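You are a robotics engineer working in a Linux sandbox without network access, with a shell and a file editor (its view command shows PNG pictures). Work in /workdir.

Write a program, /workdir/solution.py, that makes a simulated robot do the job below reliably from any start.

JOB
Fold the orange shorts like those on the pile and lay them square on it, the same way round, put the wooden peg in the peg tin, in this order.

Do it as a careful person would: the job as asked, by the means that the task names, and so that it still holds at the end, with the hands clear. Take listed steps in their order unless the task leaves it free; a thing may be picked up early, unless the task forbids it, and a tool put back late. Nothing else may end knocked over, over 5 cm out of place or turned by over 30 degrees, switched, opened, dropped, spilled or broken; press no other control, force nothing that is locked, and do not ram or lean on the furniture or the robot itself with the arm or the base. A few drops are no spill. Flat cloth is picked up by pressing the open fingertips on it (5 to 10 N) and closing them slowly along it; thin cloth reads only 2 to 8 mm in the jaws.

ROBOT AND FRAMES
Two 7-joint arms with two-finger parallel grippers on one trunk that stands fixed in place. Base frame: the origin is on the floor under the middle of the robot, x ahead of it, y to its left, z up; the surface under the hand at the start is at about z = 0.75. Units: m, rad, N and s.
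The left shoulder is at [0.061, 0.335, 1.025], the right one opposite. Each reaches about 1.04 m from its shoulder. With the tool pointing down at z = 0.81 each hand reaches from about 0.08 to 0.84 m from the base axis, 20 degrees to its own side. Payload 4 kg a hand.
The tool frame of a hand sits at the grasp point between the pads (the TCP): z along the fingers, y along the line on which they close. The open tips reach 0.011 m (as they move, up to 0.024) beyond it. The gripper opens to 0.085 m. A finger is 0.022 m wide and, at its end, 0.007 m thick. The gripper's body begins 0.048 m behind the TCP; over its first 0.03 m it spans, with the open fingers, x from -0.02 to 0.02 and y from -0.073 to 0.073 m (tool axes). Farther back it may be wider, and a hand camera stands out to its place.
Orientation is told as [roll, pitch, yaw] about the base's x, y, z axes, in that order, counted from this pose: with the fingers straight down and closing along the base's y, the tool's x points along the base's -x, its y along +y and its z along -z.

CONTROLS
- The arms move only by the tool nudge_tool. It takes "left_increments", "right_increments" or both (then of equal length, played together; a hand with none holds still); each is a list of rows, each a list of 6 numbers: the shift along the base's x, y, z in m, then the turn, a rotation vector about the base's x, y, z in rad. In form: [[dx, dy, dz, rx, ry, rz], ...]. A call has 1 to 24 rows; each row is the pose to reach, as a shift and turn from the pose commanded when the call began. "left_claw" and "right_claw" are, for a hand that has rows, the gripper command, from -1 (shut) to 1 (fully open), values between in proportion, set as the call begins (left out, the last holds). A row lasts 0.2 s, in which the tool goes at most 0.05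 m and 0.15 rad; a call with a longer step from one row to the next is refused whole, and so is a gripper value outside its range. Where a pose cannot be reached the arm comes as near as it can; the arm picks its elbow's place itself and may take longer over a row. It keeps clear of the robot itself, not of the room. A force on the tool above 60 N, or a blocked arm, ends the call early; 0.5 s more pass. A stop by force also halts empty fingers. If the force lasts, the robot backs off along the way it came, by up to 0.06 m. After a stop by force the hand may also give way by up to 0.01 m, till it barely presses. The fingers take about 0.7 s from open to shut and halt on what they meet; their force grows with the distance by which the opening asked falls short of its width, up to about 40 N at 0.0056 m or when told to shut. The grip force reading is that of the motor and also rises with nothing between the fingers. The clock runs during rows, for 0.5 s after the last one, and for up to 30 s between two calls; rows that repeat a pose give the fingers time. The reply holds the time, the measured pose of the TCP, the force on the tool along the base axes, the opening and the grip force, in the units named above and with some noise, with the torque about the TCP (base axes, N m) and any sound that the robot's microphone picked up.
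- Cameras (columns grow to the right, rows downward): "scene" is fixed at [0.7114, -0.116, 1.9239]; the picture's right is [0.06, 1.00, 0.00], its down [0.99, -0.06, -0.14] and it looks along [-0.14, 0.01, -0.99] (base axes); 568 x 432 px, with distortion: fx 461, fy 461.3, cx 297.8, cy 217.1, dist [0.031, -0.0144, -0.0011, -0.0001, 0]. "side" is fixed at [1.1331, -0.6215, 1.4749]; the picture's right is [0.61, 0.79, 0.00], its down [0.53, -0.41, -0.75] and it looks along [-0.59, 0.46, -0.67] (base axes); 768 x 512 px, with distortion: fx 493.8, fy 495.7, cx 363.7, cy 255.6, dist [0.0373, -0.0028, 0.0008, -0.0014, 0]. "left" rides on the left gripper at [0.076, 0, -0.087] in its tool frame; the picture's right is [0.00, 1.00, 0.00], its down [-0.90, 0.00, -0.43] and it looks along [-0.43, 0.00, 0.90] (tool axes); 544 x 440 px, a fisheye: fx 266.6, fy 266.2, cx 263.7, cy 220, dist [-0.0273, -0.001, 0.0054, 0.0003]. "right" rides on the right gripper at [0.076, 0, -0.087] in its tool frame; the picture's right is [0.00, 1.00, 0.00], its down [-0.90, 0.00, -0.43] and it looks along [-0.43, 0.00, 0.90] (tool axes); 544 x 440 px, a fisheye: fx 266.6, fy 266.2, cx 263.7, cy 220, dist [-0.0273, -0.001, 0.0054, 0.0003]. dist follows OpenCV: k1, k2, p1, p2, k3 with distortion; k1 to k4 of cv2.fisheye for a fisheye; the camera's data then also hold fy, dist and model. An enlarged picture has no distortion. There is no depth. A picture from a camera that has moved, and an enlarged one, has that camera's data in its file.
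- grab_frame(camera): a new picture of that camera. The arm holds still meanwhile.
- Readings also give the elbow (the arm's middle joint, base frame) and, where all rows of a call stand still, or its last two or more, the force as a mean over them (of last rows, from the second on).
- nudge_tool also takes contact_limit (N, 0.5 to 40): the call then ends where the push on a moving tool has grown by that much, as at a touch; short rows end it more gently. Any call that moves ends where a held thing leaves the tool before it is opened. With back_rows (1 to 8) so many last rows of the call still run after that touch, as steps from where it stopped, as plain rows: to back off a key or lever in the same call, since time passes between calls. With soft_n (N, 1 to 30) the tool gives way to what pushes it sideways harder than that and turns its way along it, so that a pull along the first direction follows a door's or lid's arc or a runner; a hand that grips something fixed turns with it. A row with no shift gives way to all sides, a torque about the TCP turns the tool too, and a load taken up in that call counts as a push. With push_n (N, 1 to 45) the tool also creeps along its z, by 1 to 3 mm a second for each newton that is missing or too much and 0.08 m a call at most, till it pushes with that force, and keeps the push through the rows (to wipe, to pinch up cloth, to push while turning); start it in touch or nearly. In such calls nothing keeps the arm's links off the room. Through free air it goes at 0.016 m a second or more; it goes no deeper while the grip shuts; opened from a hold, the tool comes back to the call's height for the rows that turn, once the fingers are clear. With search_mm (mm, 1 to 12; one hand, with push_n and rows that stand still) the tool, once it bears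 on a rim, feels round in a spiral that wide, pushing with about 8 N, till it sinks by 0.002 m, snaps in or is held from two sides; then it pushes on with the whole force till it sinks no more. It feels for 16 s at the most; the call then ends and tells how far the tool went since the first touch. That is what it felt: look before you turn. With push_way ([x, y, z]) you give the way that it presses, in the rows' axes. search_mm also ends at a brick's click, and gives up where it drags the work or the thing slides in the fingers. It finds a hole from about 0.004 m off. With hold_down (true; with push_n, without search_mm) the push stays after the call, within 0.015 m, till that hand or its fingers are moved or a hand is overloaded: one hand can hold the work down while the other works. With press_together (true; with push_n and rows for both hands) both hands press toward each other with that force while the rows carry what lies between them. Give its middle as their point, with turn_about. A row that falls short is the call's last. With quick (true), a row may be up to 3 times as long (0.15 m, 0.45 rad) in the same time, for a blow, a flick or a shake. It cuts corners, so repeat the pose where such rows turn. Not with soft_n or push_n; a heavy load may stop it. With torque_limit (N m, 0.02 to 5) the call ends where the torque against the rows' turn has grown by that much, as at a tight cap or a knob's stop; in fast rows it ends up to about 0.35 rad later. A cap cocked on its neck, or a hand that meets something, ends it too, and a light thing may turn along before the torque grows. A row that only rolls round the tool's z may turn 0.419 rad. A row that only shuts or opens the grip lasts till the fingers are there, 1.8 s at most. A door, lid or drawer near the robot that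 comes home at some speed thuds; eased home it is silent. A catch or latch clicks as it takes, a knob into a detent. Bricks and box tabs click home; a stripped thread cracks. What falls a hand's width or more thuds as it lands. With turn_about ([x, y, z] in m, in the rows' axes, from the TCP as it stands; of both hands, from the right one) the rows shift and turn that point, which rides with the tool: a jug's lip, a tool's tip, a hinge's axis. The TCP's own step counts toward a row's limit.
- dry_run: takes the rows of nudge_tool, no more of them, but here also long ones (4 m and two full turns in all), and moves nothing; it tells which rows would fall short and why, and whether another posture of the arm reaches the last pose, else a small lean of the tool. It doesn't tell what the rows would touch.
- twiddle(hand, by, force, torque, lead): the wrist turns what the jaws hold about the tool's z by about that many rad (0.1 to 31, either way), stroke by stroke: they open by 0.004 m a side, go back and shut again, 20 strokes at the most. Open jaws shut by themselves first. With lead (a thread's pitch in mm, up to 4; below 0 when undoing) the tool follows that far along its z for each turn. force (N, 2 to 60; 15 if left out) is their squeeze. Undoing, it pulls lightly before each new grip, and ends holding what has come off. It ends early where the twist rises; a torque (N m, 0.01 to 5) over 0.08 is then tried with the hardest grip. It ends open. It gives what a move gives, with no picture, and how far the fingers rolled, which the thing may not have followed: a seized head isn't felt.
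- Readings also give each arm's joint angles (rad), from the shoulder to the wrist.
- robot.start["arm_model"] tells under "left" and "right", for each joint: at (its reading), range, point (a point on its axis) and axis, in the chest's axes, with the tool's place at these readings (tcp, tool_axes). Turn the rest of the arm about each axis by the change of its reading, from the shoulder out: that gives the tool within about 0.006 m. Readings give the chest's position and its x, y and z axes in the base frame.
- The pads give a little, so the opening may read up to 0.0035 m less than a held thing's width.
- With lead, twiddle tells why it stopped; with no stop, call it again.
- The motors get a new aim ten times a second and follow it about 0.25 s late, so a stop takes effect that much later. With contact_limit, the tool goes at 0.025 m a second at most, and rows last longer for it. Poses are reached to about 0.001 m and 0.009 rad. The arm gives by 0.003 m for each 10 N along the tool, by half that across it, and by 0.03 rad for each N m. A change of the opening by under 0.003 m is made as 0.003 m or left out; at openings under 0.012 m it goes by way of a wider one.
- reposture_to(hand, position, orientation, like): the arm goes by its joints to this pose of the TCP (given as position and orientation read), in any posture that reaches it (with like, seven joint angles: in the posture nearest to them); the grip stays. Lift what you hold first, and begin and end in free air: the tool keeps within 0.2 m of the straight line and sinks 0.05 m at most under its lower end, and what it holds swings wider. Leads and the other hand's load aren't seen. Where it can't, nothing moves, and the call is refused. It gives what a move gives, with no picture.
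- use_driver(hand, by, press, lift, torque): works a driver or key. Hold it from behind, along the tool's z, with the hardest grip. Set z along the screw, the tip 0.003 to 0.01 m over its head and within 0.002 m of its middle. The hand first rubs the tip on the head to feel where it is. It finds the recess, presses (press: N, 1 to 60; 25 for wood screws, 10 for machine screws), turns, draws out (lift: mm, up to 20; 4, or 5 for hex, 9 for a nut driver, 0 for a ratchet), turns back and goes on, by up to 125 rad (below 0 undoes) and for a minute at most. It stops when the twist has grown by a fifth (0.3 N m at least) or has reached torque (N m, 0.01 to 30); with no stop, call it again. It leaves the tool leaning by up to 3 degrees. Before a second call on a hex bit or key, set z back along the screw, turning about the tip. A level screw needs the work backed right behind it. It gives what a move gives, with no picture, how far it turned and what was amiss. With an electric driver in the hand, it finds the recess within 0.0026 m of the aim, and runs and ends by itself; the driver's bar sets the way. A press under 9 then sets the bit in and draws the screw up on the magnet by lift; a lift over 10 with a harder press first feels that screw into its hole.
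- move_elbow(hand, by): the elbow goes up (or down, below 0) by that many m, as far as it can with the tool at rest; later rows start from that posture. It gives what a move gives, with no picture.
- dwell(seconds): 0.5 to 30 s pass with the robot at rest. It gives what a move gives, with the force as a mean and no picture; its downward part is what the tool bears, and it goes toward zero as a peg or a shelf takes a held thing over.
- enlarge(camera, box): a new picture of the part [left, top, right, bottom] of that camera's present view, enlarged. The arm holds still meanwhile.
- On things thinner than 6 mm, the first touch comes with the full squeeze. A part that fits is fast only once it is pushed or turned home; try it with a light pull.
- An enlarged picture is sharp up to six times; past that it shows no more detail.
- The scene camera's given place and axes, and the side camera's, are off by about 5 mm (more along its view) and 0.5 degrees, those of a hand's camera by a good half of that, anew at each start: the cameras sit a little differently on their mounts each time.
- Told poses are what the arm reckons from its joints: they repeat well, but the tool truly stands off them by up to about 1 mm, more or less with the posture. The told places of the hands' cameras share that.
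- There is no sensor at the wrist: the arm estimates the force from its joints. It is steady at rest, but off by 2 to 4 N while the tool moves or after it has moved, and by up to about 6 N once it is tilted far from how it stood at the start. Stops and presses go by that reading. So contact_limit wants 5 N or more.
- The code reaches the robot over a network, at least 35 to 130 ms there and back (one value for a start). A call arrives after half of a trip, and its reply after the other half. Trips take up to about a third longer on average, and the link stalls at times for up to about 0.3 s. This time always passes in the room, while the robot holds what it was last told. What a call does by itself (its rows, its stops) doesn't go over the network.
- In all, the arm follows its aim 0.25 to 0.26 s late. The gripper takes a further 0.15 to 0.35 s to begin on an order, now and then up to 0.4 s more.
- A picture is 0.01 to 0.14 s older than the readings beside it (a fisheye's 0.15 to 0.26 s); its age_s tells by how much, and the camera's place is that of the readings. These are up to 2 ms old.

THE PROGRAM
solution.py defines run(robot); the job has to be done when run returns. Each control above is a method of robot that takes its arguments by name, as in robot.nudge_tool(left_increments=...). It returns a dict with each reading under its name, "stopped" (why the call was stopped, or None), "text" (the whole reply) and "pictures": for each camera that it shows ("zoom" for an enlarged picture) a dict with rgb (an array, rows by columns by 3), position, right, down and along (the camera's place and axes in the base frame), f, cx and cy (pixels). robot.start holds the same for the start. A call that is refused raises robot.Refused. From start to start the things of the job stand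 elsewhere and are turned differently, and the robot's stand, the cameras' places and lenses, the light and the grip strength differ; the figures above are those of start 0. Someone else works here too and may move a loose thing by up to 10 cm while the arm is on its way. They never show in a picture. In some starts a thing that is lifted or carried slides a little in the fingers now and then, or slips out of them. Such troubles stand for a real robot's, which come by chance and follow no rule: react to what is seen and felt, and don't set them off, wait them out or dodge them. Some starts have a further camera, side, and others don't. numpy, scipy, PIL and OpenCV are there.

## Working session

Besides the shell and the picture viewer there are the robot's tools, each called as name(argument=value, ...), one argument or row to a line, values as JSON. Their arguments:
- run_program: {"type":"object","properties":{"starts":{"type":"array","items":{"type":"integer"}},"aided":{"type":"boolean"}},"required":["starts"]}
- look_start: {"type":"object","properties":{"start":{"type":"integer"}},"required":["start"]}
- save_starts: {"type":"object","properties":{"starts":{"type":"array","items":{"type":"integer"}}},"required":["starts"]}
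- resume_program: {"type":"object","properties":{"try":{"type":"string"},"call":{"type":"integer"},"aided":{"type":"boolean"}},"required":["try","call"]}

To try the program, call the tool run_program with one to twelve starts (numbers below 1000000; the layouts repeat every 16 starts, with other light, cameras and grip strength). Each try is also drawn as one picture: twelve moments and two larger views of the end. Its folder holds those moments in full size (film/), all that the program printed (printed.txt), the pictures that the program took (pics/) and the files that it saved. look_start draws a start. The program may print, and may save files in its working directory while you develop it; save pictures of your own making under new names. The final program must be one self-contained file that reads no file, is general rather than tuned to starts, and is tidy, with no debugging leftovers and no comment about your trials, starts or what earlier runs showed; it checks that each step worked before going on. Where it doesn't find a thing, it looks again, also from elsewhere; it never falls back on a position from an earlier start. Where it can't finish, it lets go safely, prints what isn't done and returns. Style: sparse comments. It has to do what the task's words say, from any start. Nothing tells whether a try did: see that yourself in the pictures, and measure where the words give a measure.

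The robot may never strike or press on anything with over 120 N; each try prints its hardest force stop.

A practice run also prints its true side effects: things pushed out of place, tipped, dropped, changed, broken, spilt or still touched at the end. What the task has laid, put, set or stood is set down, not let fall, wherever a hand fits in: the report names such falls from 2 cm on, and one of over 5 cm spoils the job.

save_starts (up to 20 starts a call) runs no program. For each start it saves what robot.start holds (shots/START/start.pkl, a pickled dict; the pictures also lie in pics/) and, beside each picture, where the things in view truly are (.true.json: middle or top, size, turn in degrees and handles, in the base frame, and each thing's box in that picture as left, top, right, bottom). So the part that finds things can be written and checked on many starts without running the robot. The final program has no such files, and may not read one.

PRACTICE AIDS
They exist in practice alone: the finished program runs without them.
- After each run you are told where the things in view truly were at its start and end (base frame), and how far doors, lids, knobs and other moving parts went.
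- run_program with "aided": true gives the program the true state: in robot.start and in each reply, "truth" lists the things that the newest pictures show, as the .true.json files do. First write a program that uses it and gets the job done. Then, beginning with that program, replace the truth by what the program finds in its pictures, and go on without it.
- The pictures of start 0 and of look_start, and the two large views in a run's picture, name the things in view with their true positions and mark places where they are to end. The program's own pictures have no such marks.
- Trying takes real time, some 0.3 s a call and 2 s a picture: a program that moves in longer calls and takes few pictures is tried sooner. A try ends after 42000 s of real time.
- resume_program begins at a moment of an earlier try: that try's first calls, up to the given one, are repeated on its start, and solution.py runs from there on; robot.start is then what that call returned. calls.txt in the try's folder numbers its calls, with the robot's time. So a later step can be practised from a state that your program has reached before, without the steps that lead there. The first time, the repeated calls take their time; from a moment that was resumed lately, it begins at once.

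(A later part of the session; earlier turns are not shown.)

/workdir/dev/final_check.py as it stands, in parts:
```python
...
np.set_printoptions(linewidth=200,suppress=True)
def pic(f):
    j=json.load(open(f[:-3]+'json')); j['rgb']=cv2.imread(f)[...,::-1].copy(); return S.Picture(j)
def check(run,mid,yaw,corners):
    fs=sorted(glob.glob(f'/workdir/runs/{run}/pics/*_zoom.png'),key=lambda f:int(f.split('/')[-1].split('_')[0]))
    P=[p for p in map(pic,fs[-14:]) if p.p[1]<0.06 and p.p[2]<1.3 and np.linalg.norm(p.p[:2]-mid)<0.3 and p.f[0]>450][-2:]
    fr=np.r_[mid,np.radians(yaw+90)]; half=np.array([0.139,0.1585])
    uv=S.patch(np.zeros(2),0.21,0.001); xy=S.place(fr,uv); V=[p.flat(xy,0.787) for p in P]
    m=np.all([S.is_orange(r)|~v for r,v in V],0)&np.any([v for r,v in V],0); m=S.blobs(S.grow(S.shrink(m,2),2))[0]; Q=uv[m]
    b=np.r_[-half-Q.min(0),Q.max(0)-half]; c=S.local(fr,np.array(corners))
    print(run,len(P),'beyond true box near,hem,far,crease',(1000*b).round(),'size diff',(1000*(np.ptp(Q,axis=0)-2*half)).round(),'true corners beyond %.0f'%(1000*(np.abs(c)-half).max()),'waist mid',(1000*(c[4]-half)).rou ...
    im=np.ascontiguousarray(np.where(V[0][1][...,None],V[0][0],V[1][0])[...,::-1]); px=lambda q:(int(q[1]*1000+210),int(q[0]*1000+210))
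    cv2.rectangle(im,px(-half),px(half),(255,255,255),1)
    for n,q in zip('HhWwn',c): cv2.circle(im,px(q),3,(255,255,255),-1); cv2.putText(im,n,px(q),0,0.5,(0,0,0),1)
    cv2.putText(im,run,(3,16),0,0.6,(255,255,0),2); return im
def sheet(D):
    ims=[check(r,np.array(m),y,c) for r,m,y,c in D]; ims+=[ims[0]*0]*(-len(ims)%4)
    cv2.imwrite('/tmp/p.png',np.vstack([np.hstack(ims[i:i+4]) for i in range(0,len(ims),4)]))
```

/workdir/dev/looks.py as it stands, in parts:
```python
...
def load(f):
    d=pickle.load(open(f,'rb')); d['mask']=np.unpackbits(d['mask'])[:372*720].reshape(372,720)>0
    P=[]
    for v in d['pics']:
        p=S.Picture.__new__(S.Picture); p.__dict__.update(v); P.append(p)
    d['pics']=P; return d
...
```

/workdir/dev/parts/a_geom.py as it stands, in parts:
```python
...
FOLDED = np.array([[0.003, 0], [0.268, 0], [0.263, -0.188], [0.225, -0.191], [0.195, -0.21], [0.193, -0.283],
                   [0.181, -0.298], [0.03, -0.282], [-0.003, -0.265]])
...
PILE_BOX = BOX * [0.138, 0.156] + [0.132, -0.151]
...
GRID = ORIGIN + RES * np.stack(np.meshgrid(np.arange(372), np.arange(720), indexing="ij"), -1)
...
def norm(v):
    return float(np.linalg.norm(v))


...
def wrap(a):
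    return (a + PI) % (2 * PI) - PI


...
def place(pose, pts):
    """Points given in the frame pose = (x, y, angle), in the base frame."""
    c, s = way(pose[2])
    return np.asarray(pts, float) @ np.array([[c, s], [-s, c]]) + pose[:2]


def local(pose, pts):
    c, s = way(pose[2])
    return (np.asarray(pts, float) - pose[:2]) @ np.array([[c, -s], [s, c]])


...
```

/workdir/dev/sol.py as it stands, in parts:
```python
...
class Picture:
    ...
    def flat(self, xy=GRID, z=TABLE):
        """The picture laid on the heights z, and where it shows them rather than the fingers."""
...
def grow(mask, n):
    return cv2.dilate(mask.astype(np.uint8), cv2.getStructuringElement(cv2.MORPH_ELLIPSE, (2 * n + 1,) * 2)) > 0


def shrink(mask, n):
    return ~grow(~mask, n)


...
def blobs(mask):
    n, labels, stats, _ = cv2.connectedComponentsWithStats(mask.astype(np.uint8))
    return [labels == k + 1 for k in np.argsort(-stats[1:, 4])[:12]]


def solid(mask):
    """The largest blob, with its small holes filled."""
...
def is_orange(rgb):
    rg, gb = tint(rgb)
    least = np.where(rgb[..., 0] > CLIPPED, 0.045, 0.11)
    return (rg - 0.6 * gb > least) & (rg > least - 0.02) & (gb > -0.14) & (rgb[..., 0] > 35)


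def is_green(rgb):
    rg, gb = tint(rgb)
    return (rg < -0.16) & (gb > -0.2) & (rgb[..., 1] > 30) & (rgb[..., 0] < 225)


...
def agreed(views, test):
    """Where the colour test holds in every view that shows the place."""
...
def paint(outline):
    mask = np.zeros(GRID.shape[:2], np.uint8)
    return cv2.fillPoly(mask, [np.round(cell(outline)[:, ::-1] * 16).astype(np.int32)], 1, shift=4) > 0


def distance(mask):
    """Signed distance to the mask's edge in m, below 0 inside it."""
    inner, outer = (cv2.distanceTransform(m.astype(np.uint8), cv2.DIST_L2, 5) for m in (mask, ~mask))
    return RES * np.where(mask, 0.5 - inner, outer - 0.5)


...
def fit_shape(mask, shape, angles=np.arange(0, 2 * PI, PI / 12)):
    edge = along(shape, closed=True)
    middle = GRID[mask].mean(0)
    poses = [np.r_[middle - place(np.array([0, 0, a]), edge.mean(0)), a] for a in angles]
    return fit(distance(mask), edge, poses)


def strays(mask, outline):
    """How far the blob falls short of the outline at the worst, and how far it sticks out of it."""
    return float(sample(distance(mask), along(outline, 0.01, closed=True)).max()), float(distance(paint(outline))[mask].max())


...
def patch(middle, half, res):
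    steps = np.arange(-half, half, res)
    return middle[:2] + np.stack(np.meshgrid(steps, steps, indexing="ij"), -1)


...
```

```bash
cd /workdir; python3 - <<'EOF'
s=open('dev/final_check.py').read()
s=s.replace("np.linalg.norm(p.p[:2]-mid)<0.3 and p.f[0]>450][-2:]","np.linalg.norm(p.p[:2]-mid)<0.3][-3:]; G,P=P[0],P[1:]")
s=s.replace("    print(run,len(P),","""    r,v=G.flat(xy,0.782); g=S.blobs(S.grow(S.shrink(S.is_green(r)&v,2),2))[0]; g=uv[g]; gb=np.r_[-half-g.min(0),g.max(0)-half]; GB.append(gb)
    print(run,'green',(1000*gb).round(),'orange-green',(1000*(b-gb)).round(),""").replace("def pic(f)","GB=[]\ndef pic(f)").replace("    cv2.imwrite('/tmp/p.png'","    print('green mean',(1000*np.mean(GB,0)).round(1),(1000*np.std(GB,0)).round(1))\n    cv2.imwrite('/tmp/p.png'").replace("'beyond true box near,hem,far,crease'","'vs true box'")
open('dev/final_check.py','w').write(s)
EOF
python3 /tmp/c33.py
```

```text
033_start100 green [  3.  -9. -12.  -7.] orange-green [ 4.  2.  1. -5.] vs true box [  7.  -7. -11. -12.] size diff [ -4. -19.] true corners beyond -6 waist mid [ -8. -19.]
033_start101 green [ -9. -10.   1.  -7.] orange-green [10.  2. -2. -2.] vs true box [ 1. -8. -1. -9.] size diff [  0. -17.] true corners beyond -6 waist mid [ -6. -32.]
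033_start102 green [-3. -9. -6. -9.] orange-green [ 8. -7.  1.  9.] vs true box [  5. -16.  -5.  -0.] size diff [  0. -16.] true corners beyond -2 waist mid [-20.  -2.]
033_start103 green [  8. -18. -14.   2.] orange-green [ 5.  2.  7. -3.] vs true box [ 13. -16.  -7.  -1.] size diff [  6. -17.] true corners beyond -6 waist mid [-13.  -6.]
033_start104 green [ -3. -13.  -8.  -5.] orange-green [ 1.  7. 11.  2.] vs true box [-2. -6.  3. -3.] size diff [ 1. -9.] true corners beyond 3 waist mid [ -5. -11.]
033_start105 green [ -3. -14.  -2.   1.] orange-green [ 4.  4. -5. -6.] vs true box [  1. -10.  -7.  -5.] size diff [ -6. -15.] true corners beyond -13 waist mid [-19. -24.]
033_start106 green [ 3. -7. -9. -9.] orange-green [ 6. 11.  8. -9.] vs true box [  9.   4.  -1. -18.] size diff [  8. -14.] true corners beyond 1 waist mid [  1. -22.]
033_start107 green [ -3.  -7.  -5. -11.] orange-green [  6. -10.   3.  11.] vs true box [  3. -17.  -2.  -0.] size diff [  1. -17.] true corners beyond -3 waist mid [-9. -3.]
033_start108 green [-4. -8. -2. -5.] orange-green [-5.  2.  7.  1.] vs true box [-9. -6.  5. -4.] size diff [ -4. -10.] true corners beyond 0 waist mid [ -6. -34.]
033_start109 green [ -5. -11.  -6.  -8.] orange-green [ 6.  7.  9. -2.] vs true box [  1.  -4.   3. -10.] size diff [  4. -14.] true corners beyond -0 waist mid [ -7. -15.]
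033_start110 green [-2. -7. -1. -6.] orange-green [ 1.  5.  6. -5.] vs true box [ -1.  -2.   5. -11.] size diff [  4. -13.] true corners beyond -8 waist mid [ -8. -18.]
033_start113 green [ -2. -11.  -2.  -3.] orange-green [ 5. 12. -1. -1.] vs true box [ 3.  1. -3. -4.] size diff [ 0. -3.] true corners beyond 4 waist mid [-15. -13.]
green mean [-1.7 -9.8 -5.5 -6.1] [4.2 3.2 4.4 3.8]
```

View /tmp/p.png

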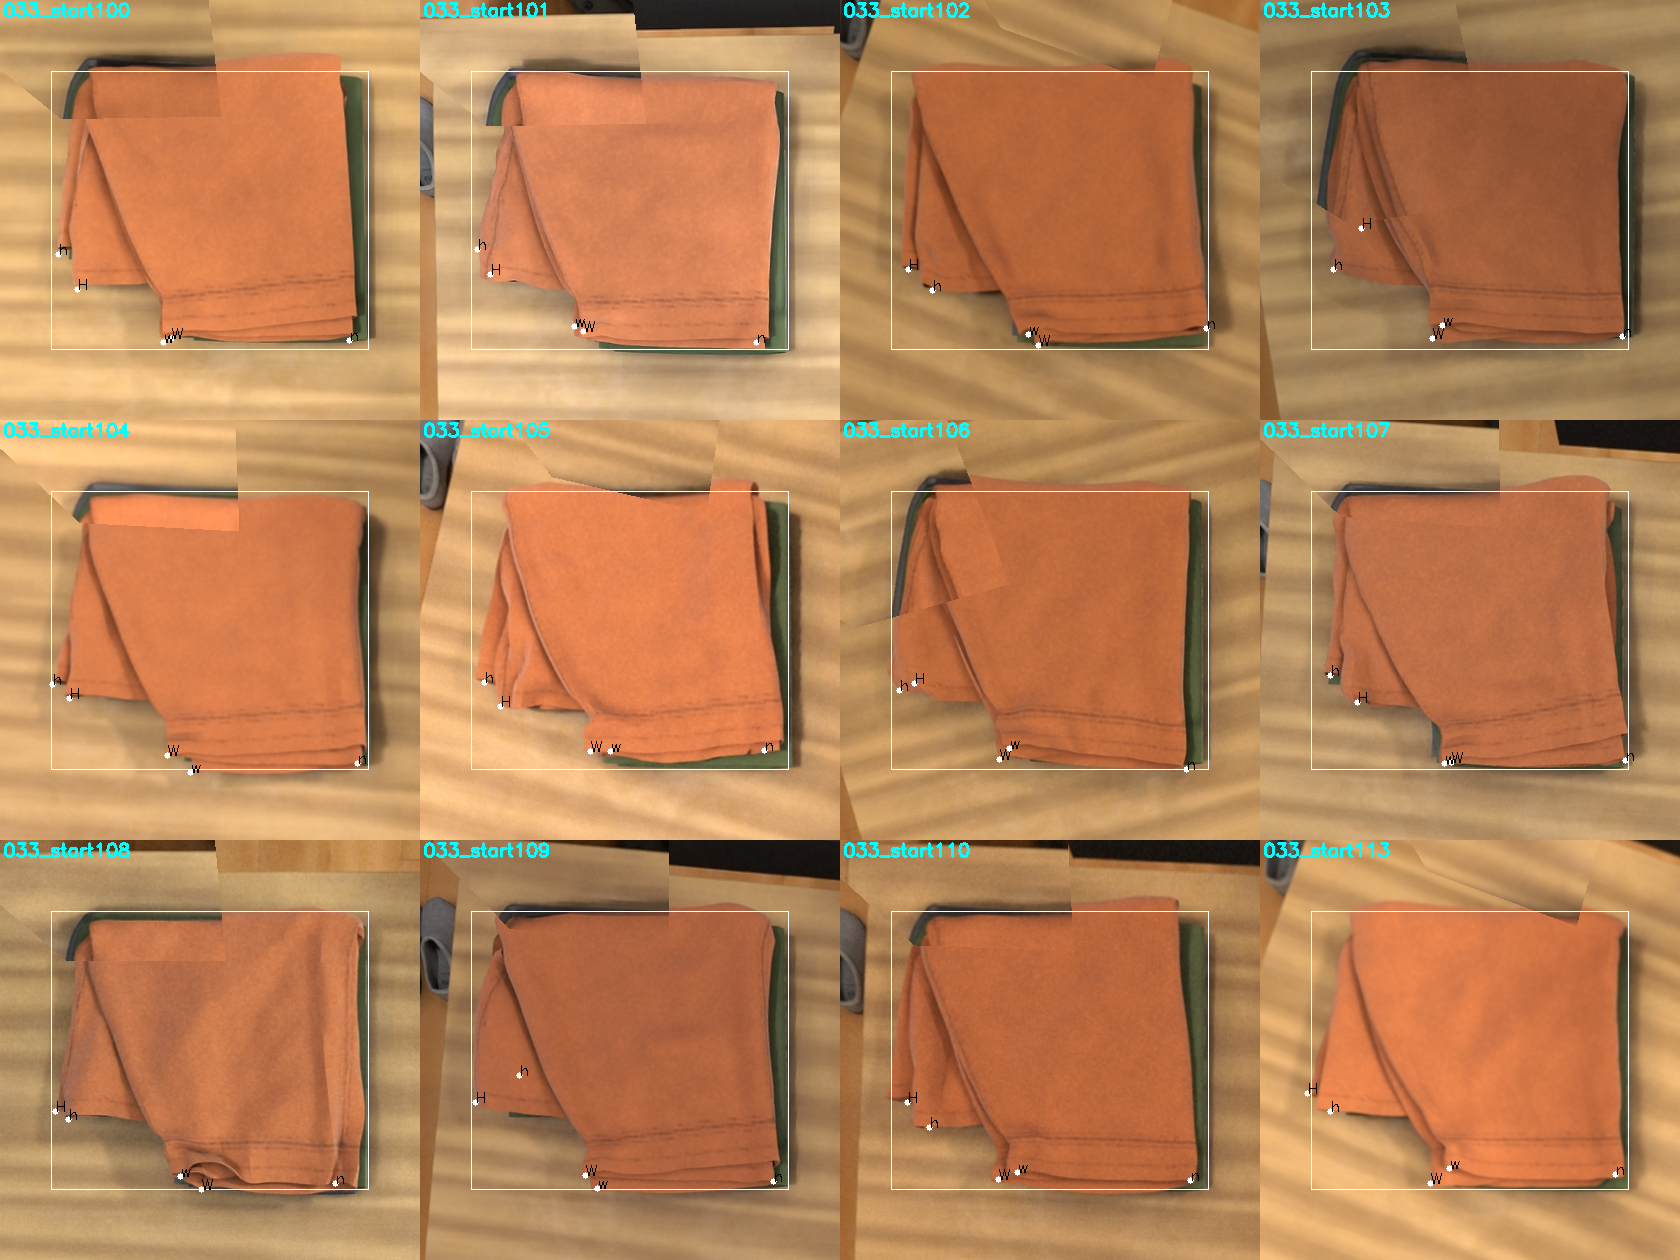

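```bash
cd /workdir; cat > dev/story.py <<'EOF'
import sys,glob,json; sys.path.insert(0,'/workdir/dev')
import numpy as np,cv2,sol as S
from final_check import pic
def story(run):
    fs=sorted(glob.glob(f'/workdir/runs/{run}/pics/*_zoom.png'),key=lambda f:int(f.split('/')[-1].split('_')[0]))
    J=[json.load(open(f[:-3]+'json')) for f in fs]; out=[]; i=0
    while i<len(J):
        z=J[i]['position'][2]
        if z>1.32 and i+3<len(J) and all(j['position'][2]>1.32 for j in J[i:i+4]): out.append(('look',fs[i+2:i+4])); i+=4
        elif 1.2<z<1.3 and J[i]['position'][1]<0.06 and J[i]['f']>300 and i>8 and i+1<len(J) and J[i+1]['f']>300 and 1.2<J[i+1]['position'][2]<1.3: out.append(('pile',fs[i:i+2])); i+=2
        else: i+=1
    return out
if __name__=='__main__':
    size,cols=int(sys.argv[1]),int(sys.argv[2]); ims=[]
    for run in sys.argv[3:]:
        for k,(kind,f) in enumerate(story(run)):
            p=pic(f[0 if kind=='pile' else 1]); r,v=p.flat(); m=S.solid(S.is_orange(r)&v); pts=S.GRID[m] if m.any() else S.GRID[150:151,360]; c=(pts.min(0)+pts.max(0))/2
            half=0.22 if kind=='pile' else 0.38
            im=np.ascontiguousarray(cv2.resize(p.flat(S.patch(c,half,2*half/size),0.787 if kind=='pile' else 0.753)[0],(size,size))[...,::-1])
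            cv2.putText(im,'%d %s'%(k+1,'PILE' if kind=='pile' else ''),(2,13),0,0.5,(255,255,0),2); ims.append(im)
    ims+=[ims[0]*0]*(-len(ims)%cols); cv2.imwrite('/tmp/s.png',np.vstack([np.hstack(ims[i:i+cols]) for i in range(0,len(ims),cols)]))
EOF
python3 dev/story.py 170 11 033_start108; python3 - <<'EOF'
import sys,glob; sys.path.insert(0,'/workdir/dev')
from story import story
for r in sorted(glob.glob('/workdir/runs/033_*')):
    s=story(r.split('/')[-1]); print(r[-3:],len(s),''.join('P' if k=='pile' else '.' for k,_ in s))
EOF
```

```text
100 15 .......P......P
101 8 .......P
102 13 .............
103 9 ........P
104 15 .......P......P
105 28 ............................
106 16 .......P.......P
107 22 .......P......P......P
108 66 .......P.......P......P..........P......P........P.......P.......P
109 10 .........P
110 23 ..............P.......P
113 23 .......................
```

View /tmp/s.png

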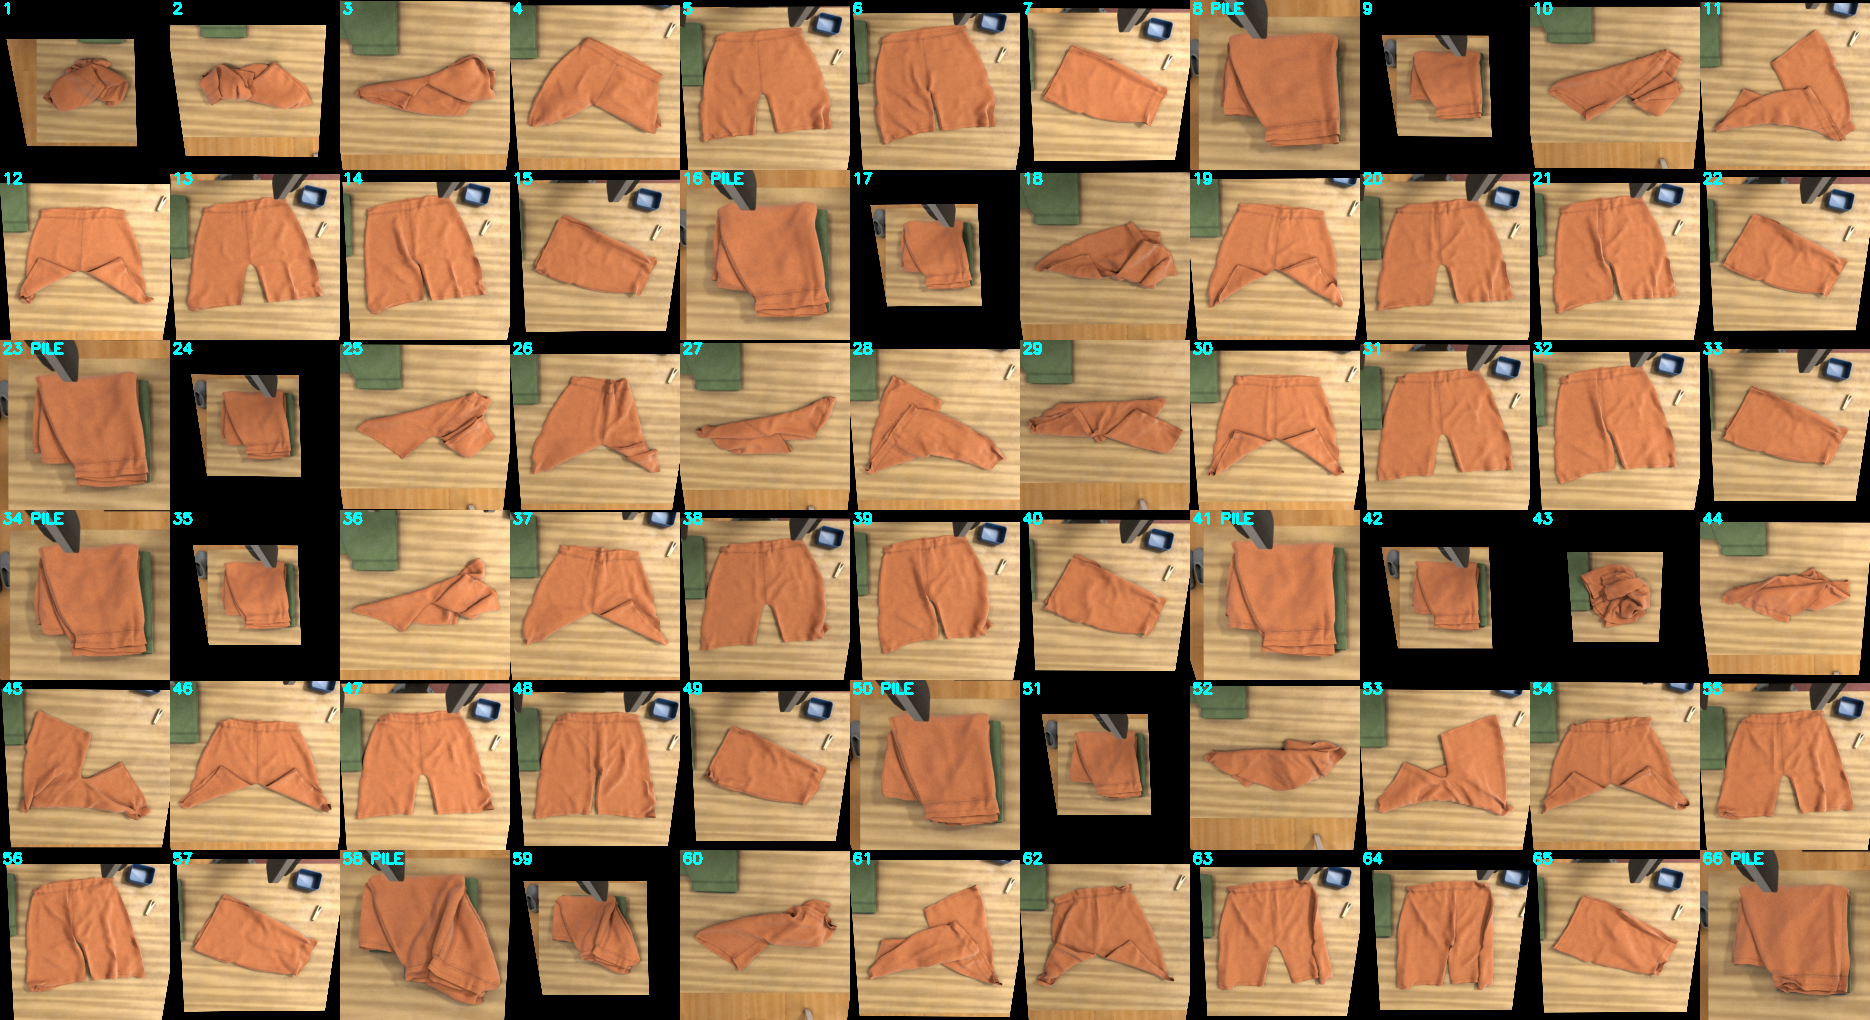

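```bash
cd /workdir; cat > dev/packets.py <<'EOF'
import sys,glob,json; sys.path.insert(0,'/workdir/dev')
import numpy as np,cv2,sol as S,pickle
from final_check import pic
np.set_printoptions(linewidth=220,suppress=True)
def packets(run):
    fs=sorted(glob.glob(f'/workdir/runs/{run}/pics/*_zoom.png'),key=lambda f:int(f.split('/')[-1].split('_')[0]))
    J=[json.load(open(f[:-3]+'json')) for f in fs]
    ok=[1.17<j['position'][2]<1.31 and j['position'][1]<0.06 for j in J]
    for i in range(9,len(J)-2):
        if all(ok[i:i+3]) and J[i]['f']<250 and J[i+1]['f']>260 and J[i+2]['f']>260:
            G=pic(fs[i]); green=S.solid(S.agreed([G.flat(z=S.PILE_TOP)],S.is_green)&(S.GRID[...,0]>0.22))
            pile,mis=S.fit_shape(green,S.FOLDED); dist=S.distance(S.paint(S.place(pile,S.PILE_BOX)))-0.004
            P=[pic(f) for f in fs[i+1:i+3]]; views=[p.flat(z=S.PILE_TOP+0.005) for p in P]
            mask=S.solid(S.agreed(views,S.is_orange)&(dist<0.06))
            if mask.any(): yield pile,mask,P,pic(fs[i-1]),fs[i]
if __name__=='__main__':
  out=[]
  for r in sorted(sum((glob.glob(f'/workdir/runs/{a}_*') for a in sys.argv[1:]),[]),key=lambda r:int(r.split('start')[1])%16):
    run=r.split('/')[-1]
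    for pile,mask,P,H,f in packets(run):
        uv=S.local(pile,S.GRID[mask]); beyond=np.array([S.PILE_BOX.min(0)-uv.min(0),uv.max(0)-S.PILE_BOX.max(0)])
        short,o=S.strays(mask,S.place(pile,S.FOLDED)); ex=max(beyond.max()-0.011,-beyond.min()-0.02,np.abs(beyond.sum(0)).max()-0.017,short-0.02,o-0.022)
        fit,mis=S.fit_shape(mask,S.FOLDED,[pile[2]]); c=S.FOLDED.mean(0); d=S.local(pile,S.place(fit,c))-c; s2,o2=S.strays(mask,S.place(fit,S.FOLDED))
        u,v=uv.T; cf=v[(u>0.01)&(u<0.05)].max(); cn=v[u>0.21].max() if (u>0.21).any() else np.nan
        print('%2d %-14s'%(int(run.split('start')[1])%16,run),'beyond %4.0f %4.0f %4.0f %4.0f'%tuple(1000*beyond.ravel()),'short %2.0f out %2.0f ex %3.0f | du %3.0f dv %3.0f deg %4.1f mis %.2f short %2.0f out %2.0f | crease %3.0f %3.0f'%(1000*short,1000*o,1000*ex,*(1000*d),np.degrees(S.wrap(fit[2]-pile[2])),mis,1000*s2,1000*o2,1000*cf,1000*cn))
        out.append(dict(run=run,pile=pile,mask=np.packbits(mask),ex=ex,f=f))
  pickle.dump(out,open('/tmp/packets.pkl','wb'))
EOF
python3 dev/packets.py 033 032
```

```text
 0 032_start5024  beyond   -1   -1   11   -9 short 14 out 14 ex   0 | du   5 dv  -6 deg  1.0 mis 0.20 short 14 out 11 | crease  -4  -6
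 2 032_start50    beyond    6  -19    8    6 short 21 out 16 ex   1 | du   6 dv  -1 deg  6.7 mis 0.34 short 20 out 13 | crease -20  11
 3 032_start5011  beyond    5    1    9   -6 short 21 out 14 ex   1 | du  -6 dv -11 deg -3.2 mis 0.20 short 12 out 11 | crease  -1 -15
 4 033_start100   beyond   -1   -9   -3  -10 short 13 out 19 ex   2 | du   1 dv  -6 deg  1.5 mis 0.14 short  6 out 15 | crease  -9  -7
 4 033_start100   beyond    2   -6   -4  -10 short 18 out 19 ex  -1 | du  -1 dv  -7 deg  0.6 mis 0.16 short 11 out 19 | crease -12  -5
 4 032_start5028  beyond    7    2    3   -6 short 14 out 10 ex  -4 | du  -7 dv  -9 deg -2.7 mis 0.10 short  9 out  8 | crease  -1 -12
 5 033_start101   beyond    7   -6   -6   -8 short 14 out 15 ex  -3 | du  -8 dv  -7 deg -2.9 mis 0.13 short  8 out 16 | crease  -3 -12
 5 032_start5013  beyond   13    3    4   -2 short 15 out 16 ex   2 | du -12 dv  -6 deg -4.7 mis 0.11 short 13 out  9 | crease   3 -13
 7 033_start103   beyond    3   -6    5   -6 short 10 out 22 ex   0 | du  -2 dv  -7 deg -1.0 mis 0.14 short  9 out 24 | crease  -1  -3
 7 032_start55    beyond    8    4   -3    4 short 12 out 17 ex  -3 | du  -5 dv   0 deg -1.0 mis 0.17 short 13 out 15 | crease   9   1
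 8 033_start104   beyond   -2  -12    6   12 short 15 out 16 ex   1 | du   7 dv   6 deg  3.6 mis 0.15 short 17 out  6 | crease   1  17
 8 033_start104   beyond   -3   -2    6   -3 short  9 out 11 ex  -5 | du   4 dv  -2 deg -0.2 mis 0.10 short  8 out  6 | crease   2   2
 8 032_start5000  beyond   -1    2   -1  -10 short 14 out 11 ex  -6 | du  -2 dv  -7 deg -0.5 mis 0.08 short  9 out  4 | crease  -5 -11
10 033_start106   beyond    1  -13    4   -7 short 10 out 13 ex   3 | du  -2 dv  -5 deg -1.2 mis 0.11 short 10 out 12 | crease  -2  -9
10 033_start106   beyond    3    2    6  -13 short 14 out 16 ex  -5 | du  -2 dv -10 deg -1.2 mis 0.14 short  8 out 18 | crease  -9 -11
10 032_start58    beyond   -4   -9   10   11 short 29 out 14 ex   9 | du   4 dv  -3 deg  0.9 mis 0.29 short 29 out 16 | crease -28  16
10 032_start5034  beyond   -4    0    5    5 short 21 out 12 ex   1 | du   4 dv   1 deg  1.4 mis 0.18 short 19 out 11 | crease   1  10
11 033_start107   beyond    5  -19   -7   13 short 20 out 32 ex  10 | du   1 dv   8 deg  5.6 mis 0.11 short 13 out 26 | crease  -0  18
11 033_start107   beyond    5   -7   -5   10 short 22 out 14 ex   2 | du  -1 dv   3 deg  4.0 mis 0.12 short 13 out  9 | crease   1  15
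11 033_start107   beyond    5  -20   -2    8 short 15 out 12 ex   0 | du   1 dv   4 deg  3.2 mis 0.16 short 14 out  9 | crease  -2  13
12 033_start108   beyond   -7   -4   13   -1 short 11 out 19 ex   2 | du   6 dv  -1 deg  0.7 mis 0.16 short 12 out 11 | crease   2   4
12 033_start108   beyond   -7  -12   13   -1 short 29 out 19 ex   9 | du  10 dv  -1 deg  1.5 mis 0.30 short 24 out  9 | crease -25   4
12 033_start108   beyond   -2   -9   11   -6 short 24 out 24 ex   4 | du   7 dv  -8 deg  3.9 mis 0.30 short 13 out 16 | crease -23  -1
12 033_start108   beyond   -2  -14    6  -16 short 27 out 24 ex  13 | du   7 dv -17 deg  2.8 mis 0.31 short 23 out 14 | crease -26 -11
12 033_start108   beyond   -8   -4   16  -26 short 28 out 20 ex  13 | du  11 dv -21 deg -0.7 mis 0.29 short 18 out  9 | crease -21 -21
12 033_start108   beyond   -3   -4    7   -9 short 27 out 12 ex   7 | du   6 dv -11 deg  2.8 mis 0.25 short 14 out  9 | crease -26  -4
12 033_start108   beyond   -3   -9   47   46 short 29 out 50 ex  36 | du  -0 dv  -2 deg -0.5 mis 0.38 short 28 out 52 | crease -19  51
12 033_start108   beyond   -8   -5    7   -2 short 13 out 11 ex  -4 | du   5 dv  -1 deg  0.7 mis 0.09 short 13 out  6 | crease   2   0
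12 032_start5020  beyond   -7   -1   17  -18 short 24 out 21 ex   6 | du   7 dv -12 deg  0.4 mis 0.28 short 14 out 16 | crease -14 -13
13 033_start109   beyond    1   -2    4   -8 short 11 out  9 ex  -7 | du  -1 dv  -6 deg  0.5 mis 0.14 short  6 out 10 | crease  -5  -3
14 033_start110   beyond    2    6    5   -7 short 11 out 24 ex   2 | du  -1 dv  -7 deg  1.1 mis 0.22 short 10 out 26 | crease -11  -2
14 033_start110   beyond    2   -1    4   -7 short 21 out 14 ex   1 | du   5 dv  -8 deg  4.0 mis 0.22 short 15 out  9 | crease -20  -2
```

```bash
cd /workdir; cmp solution.py runs/033_start100/solution.py && echo same; wc -l solution.py; ls runs | tail -20; grep -n "#" solution.py | head -80; grep -n "open(\|imwrite\|pickle\|truth\|np.save\|np.load" solution.py
```

```text
same
1220 solution.py
032_start5014
032_start5020
032_start5024
032_start5028
032_start5034
032_start55
032_start56
032_start58
033_start100
033_start101
033_start102
033_start103
033_start104
033_start105
033_start106
033_start107
033_start108
033_start109
033_start110
033_start113
22:# The flat shorts: u runs from the waistband to the hems, v across; one half is waist, hip, hem, inseam, crotch.
28:# Folded shorts: origin where the two folds meet, first axis along the lengthwise fold to the waistband.
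34:# Where the hands pinch the halved shorts for the cross fold, and where they take these points on the pile.
658:    # Looking
783:    # Taking and leaving cloth
949:    # Spreading
1035:    # Folding
1168:    # The peg
```

```bash
cd /workdir; cat /tmp/c33.py; ls runs/033_start108; for s in 100 101 102 103 104 105 106 107 108 109 110 113; do echo "== $s"; tail -n 6 runs/033_start$s/printed.txt; done
```

```text
import sys; sys.path.insert(0,'/workdir/dev')
from final_check import *
m7=S.place(np.array([0.496,-0.131,-0.158]),[0.139,-0.1585])
sheet([('033_start100',(0.535,-0.295),-91,[[0.612,-0.429],[0.577,-0.447],[0.663,-0.336],[0.667,-0.344],[0.668,-0.158]]),
('033_start101',(0.428,-0.333),-91,[[0.49,-0.474],[0.465,-0.486],[0.549,-0.382],[0.544,-0.391],[0.563,-0.209]]),
('033_start102',(0.535,-0.498),-71,[[0.637,-0.613],[0.649,-0.583],[0.667,-0.465],[0.66,-0.478],[0.596,-0.311]]),
('033_start103',m7,-99,[[0.61,-0.42],[0.646,-0.454],[0.729,-0.366],[0.718,-0.355],[0.757,-0.179]]),
('033_start104',(0.527,-0.39),-87,[[0.603,-0.527],[0.59,-0.544],[0.655,-0.426],[0.67,-0.402],[0.653,-0.236]]),
('033_start105',(0.507,-0.411),-77,[[0.611,-0.52],[0.591,-0.541],[0.634,-0.422],[0.63,-0.403],[0.594,-0.253]]),
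('033_start106',(0.471,-0.492),-106,[[0.485,-0.637],[0.488,-0.653],[0.582,-0.576],[0.574,-0.564],[0.643,-0.399]]),
('033_start107',(0.431,-0.52),-86,[[0.511,-0.627],[0.486,-0.656],[0.564,-0.529],[0.566,-0.536],[0.55,-0.356]]),
('033_start108',(0.475,-0.465),-90,[[0.536,-0.62],[0.544,-0.607],[0.614,-0.474],[0.601,-0.495],[0.608,-0.34]]),
('033_start109',(0.429,-0.438),-85,[[0.495,-0.587],[0.464,-0.546],[0.558,-0.471],[0.57,-0.458],[0.548,-0.284]]),
('033_start110',(0.431,-0.447),-88,[[0.488,-0.588],[0.513,-0.565],[0.562,-0.494],[0.555,-0.475],[0.557,-0.302]]),
('033_start113',(0.492,-0.346),-70,[[0.588,-0.484],[0.597,-0.456],[0.631,-0.337],[0.61,-0.325],[0.559,-0.167]])])
calls.txt
film
film.png
pics
printed.txt
solution.py
== 100
== 101
== 102
== 103
== 104
== 105
== 106
== 107
== 108
== 109
== 110
== 113
```

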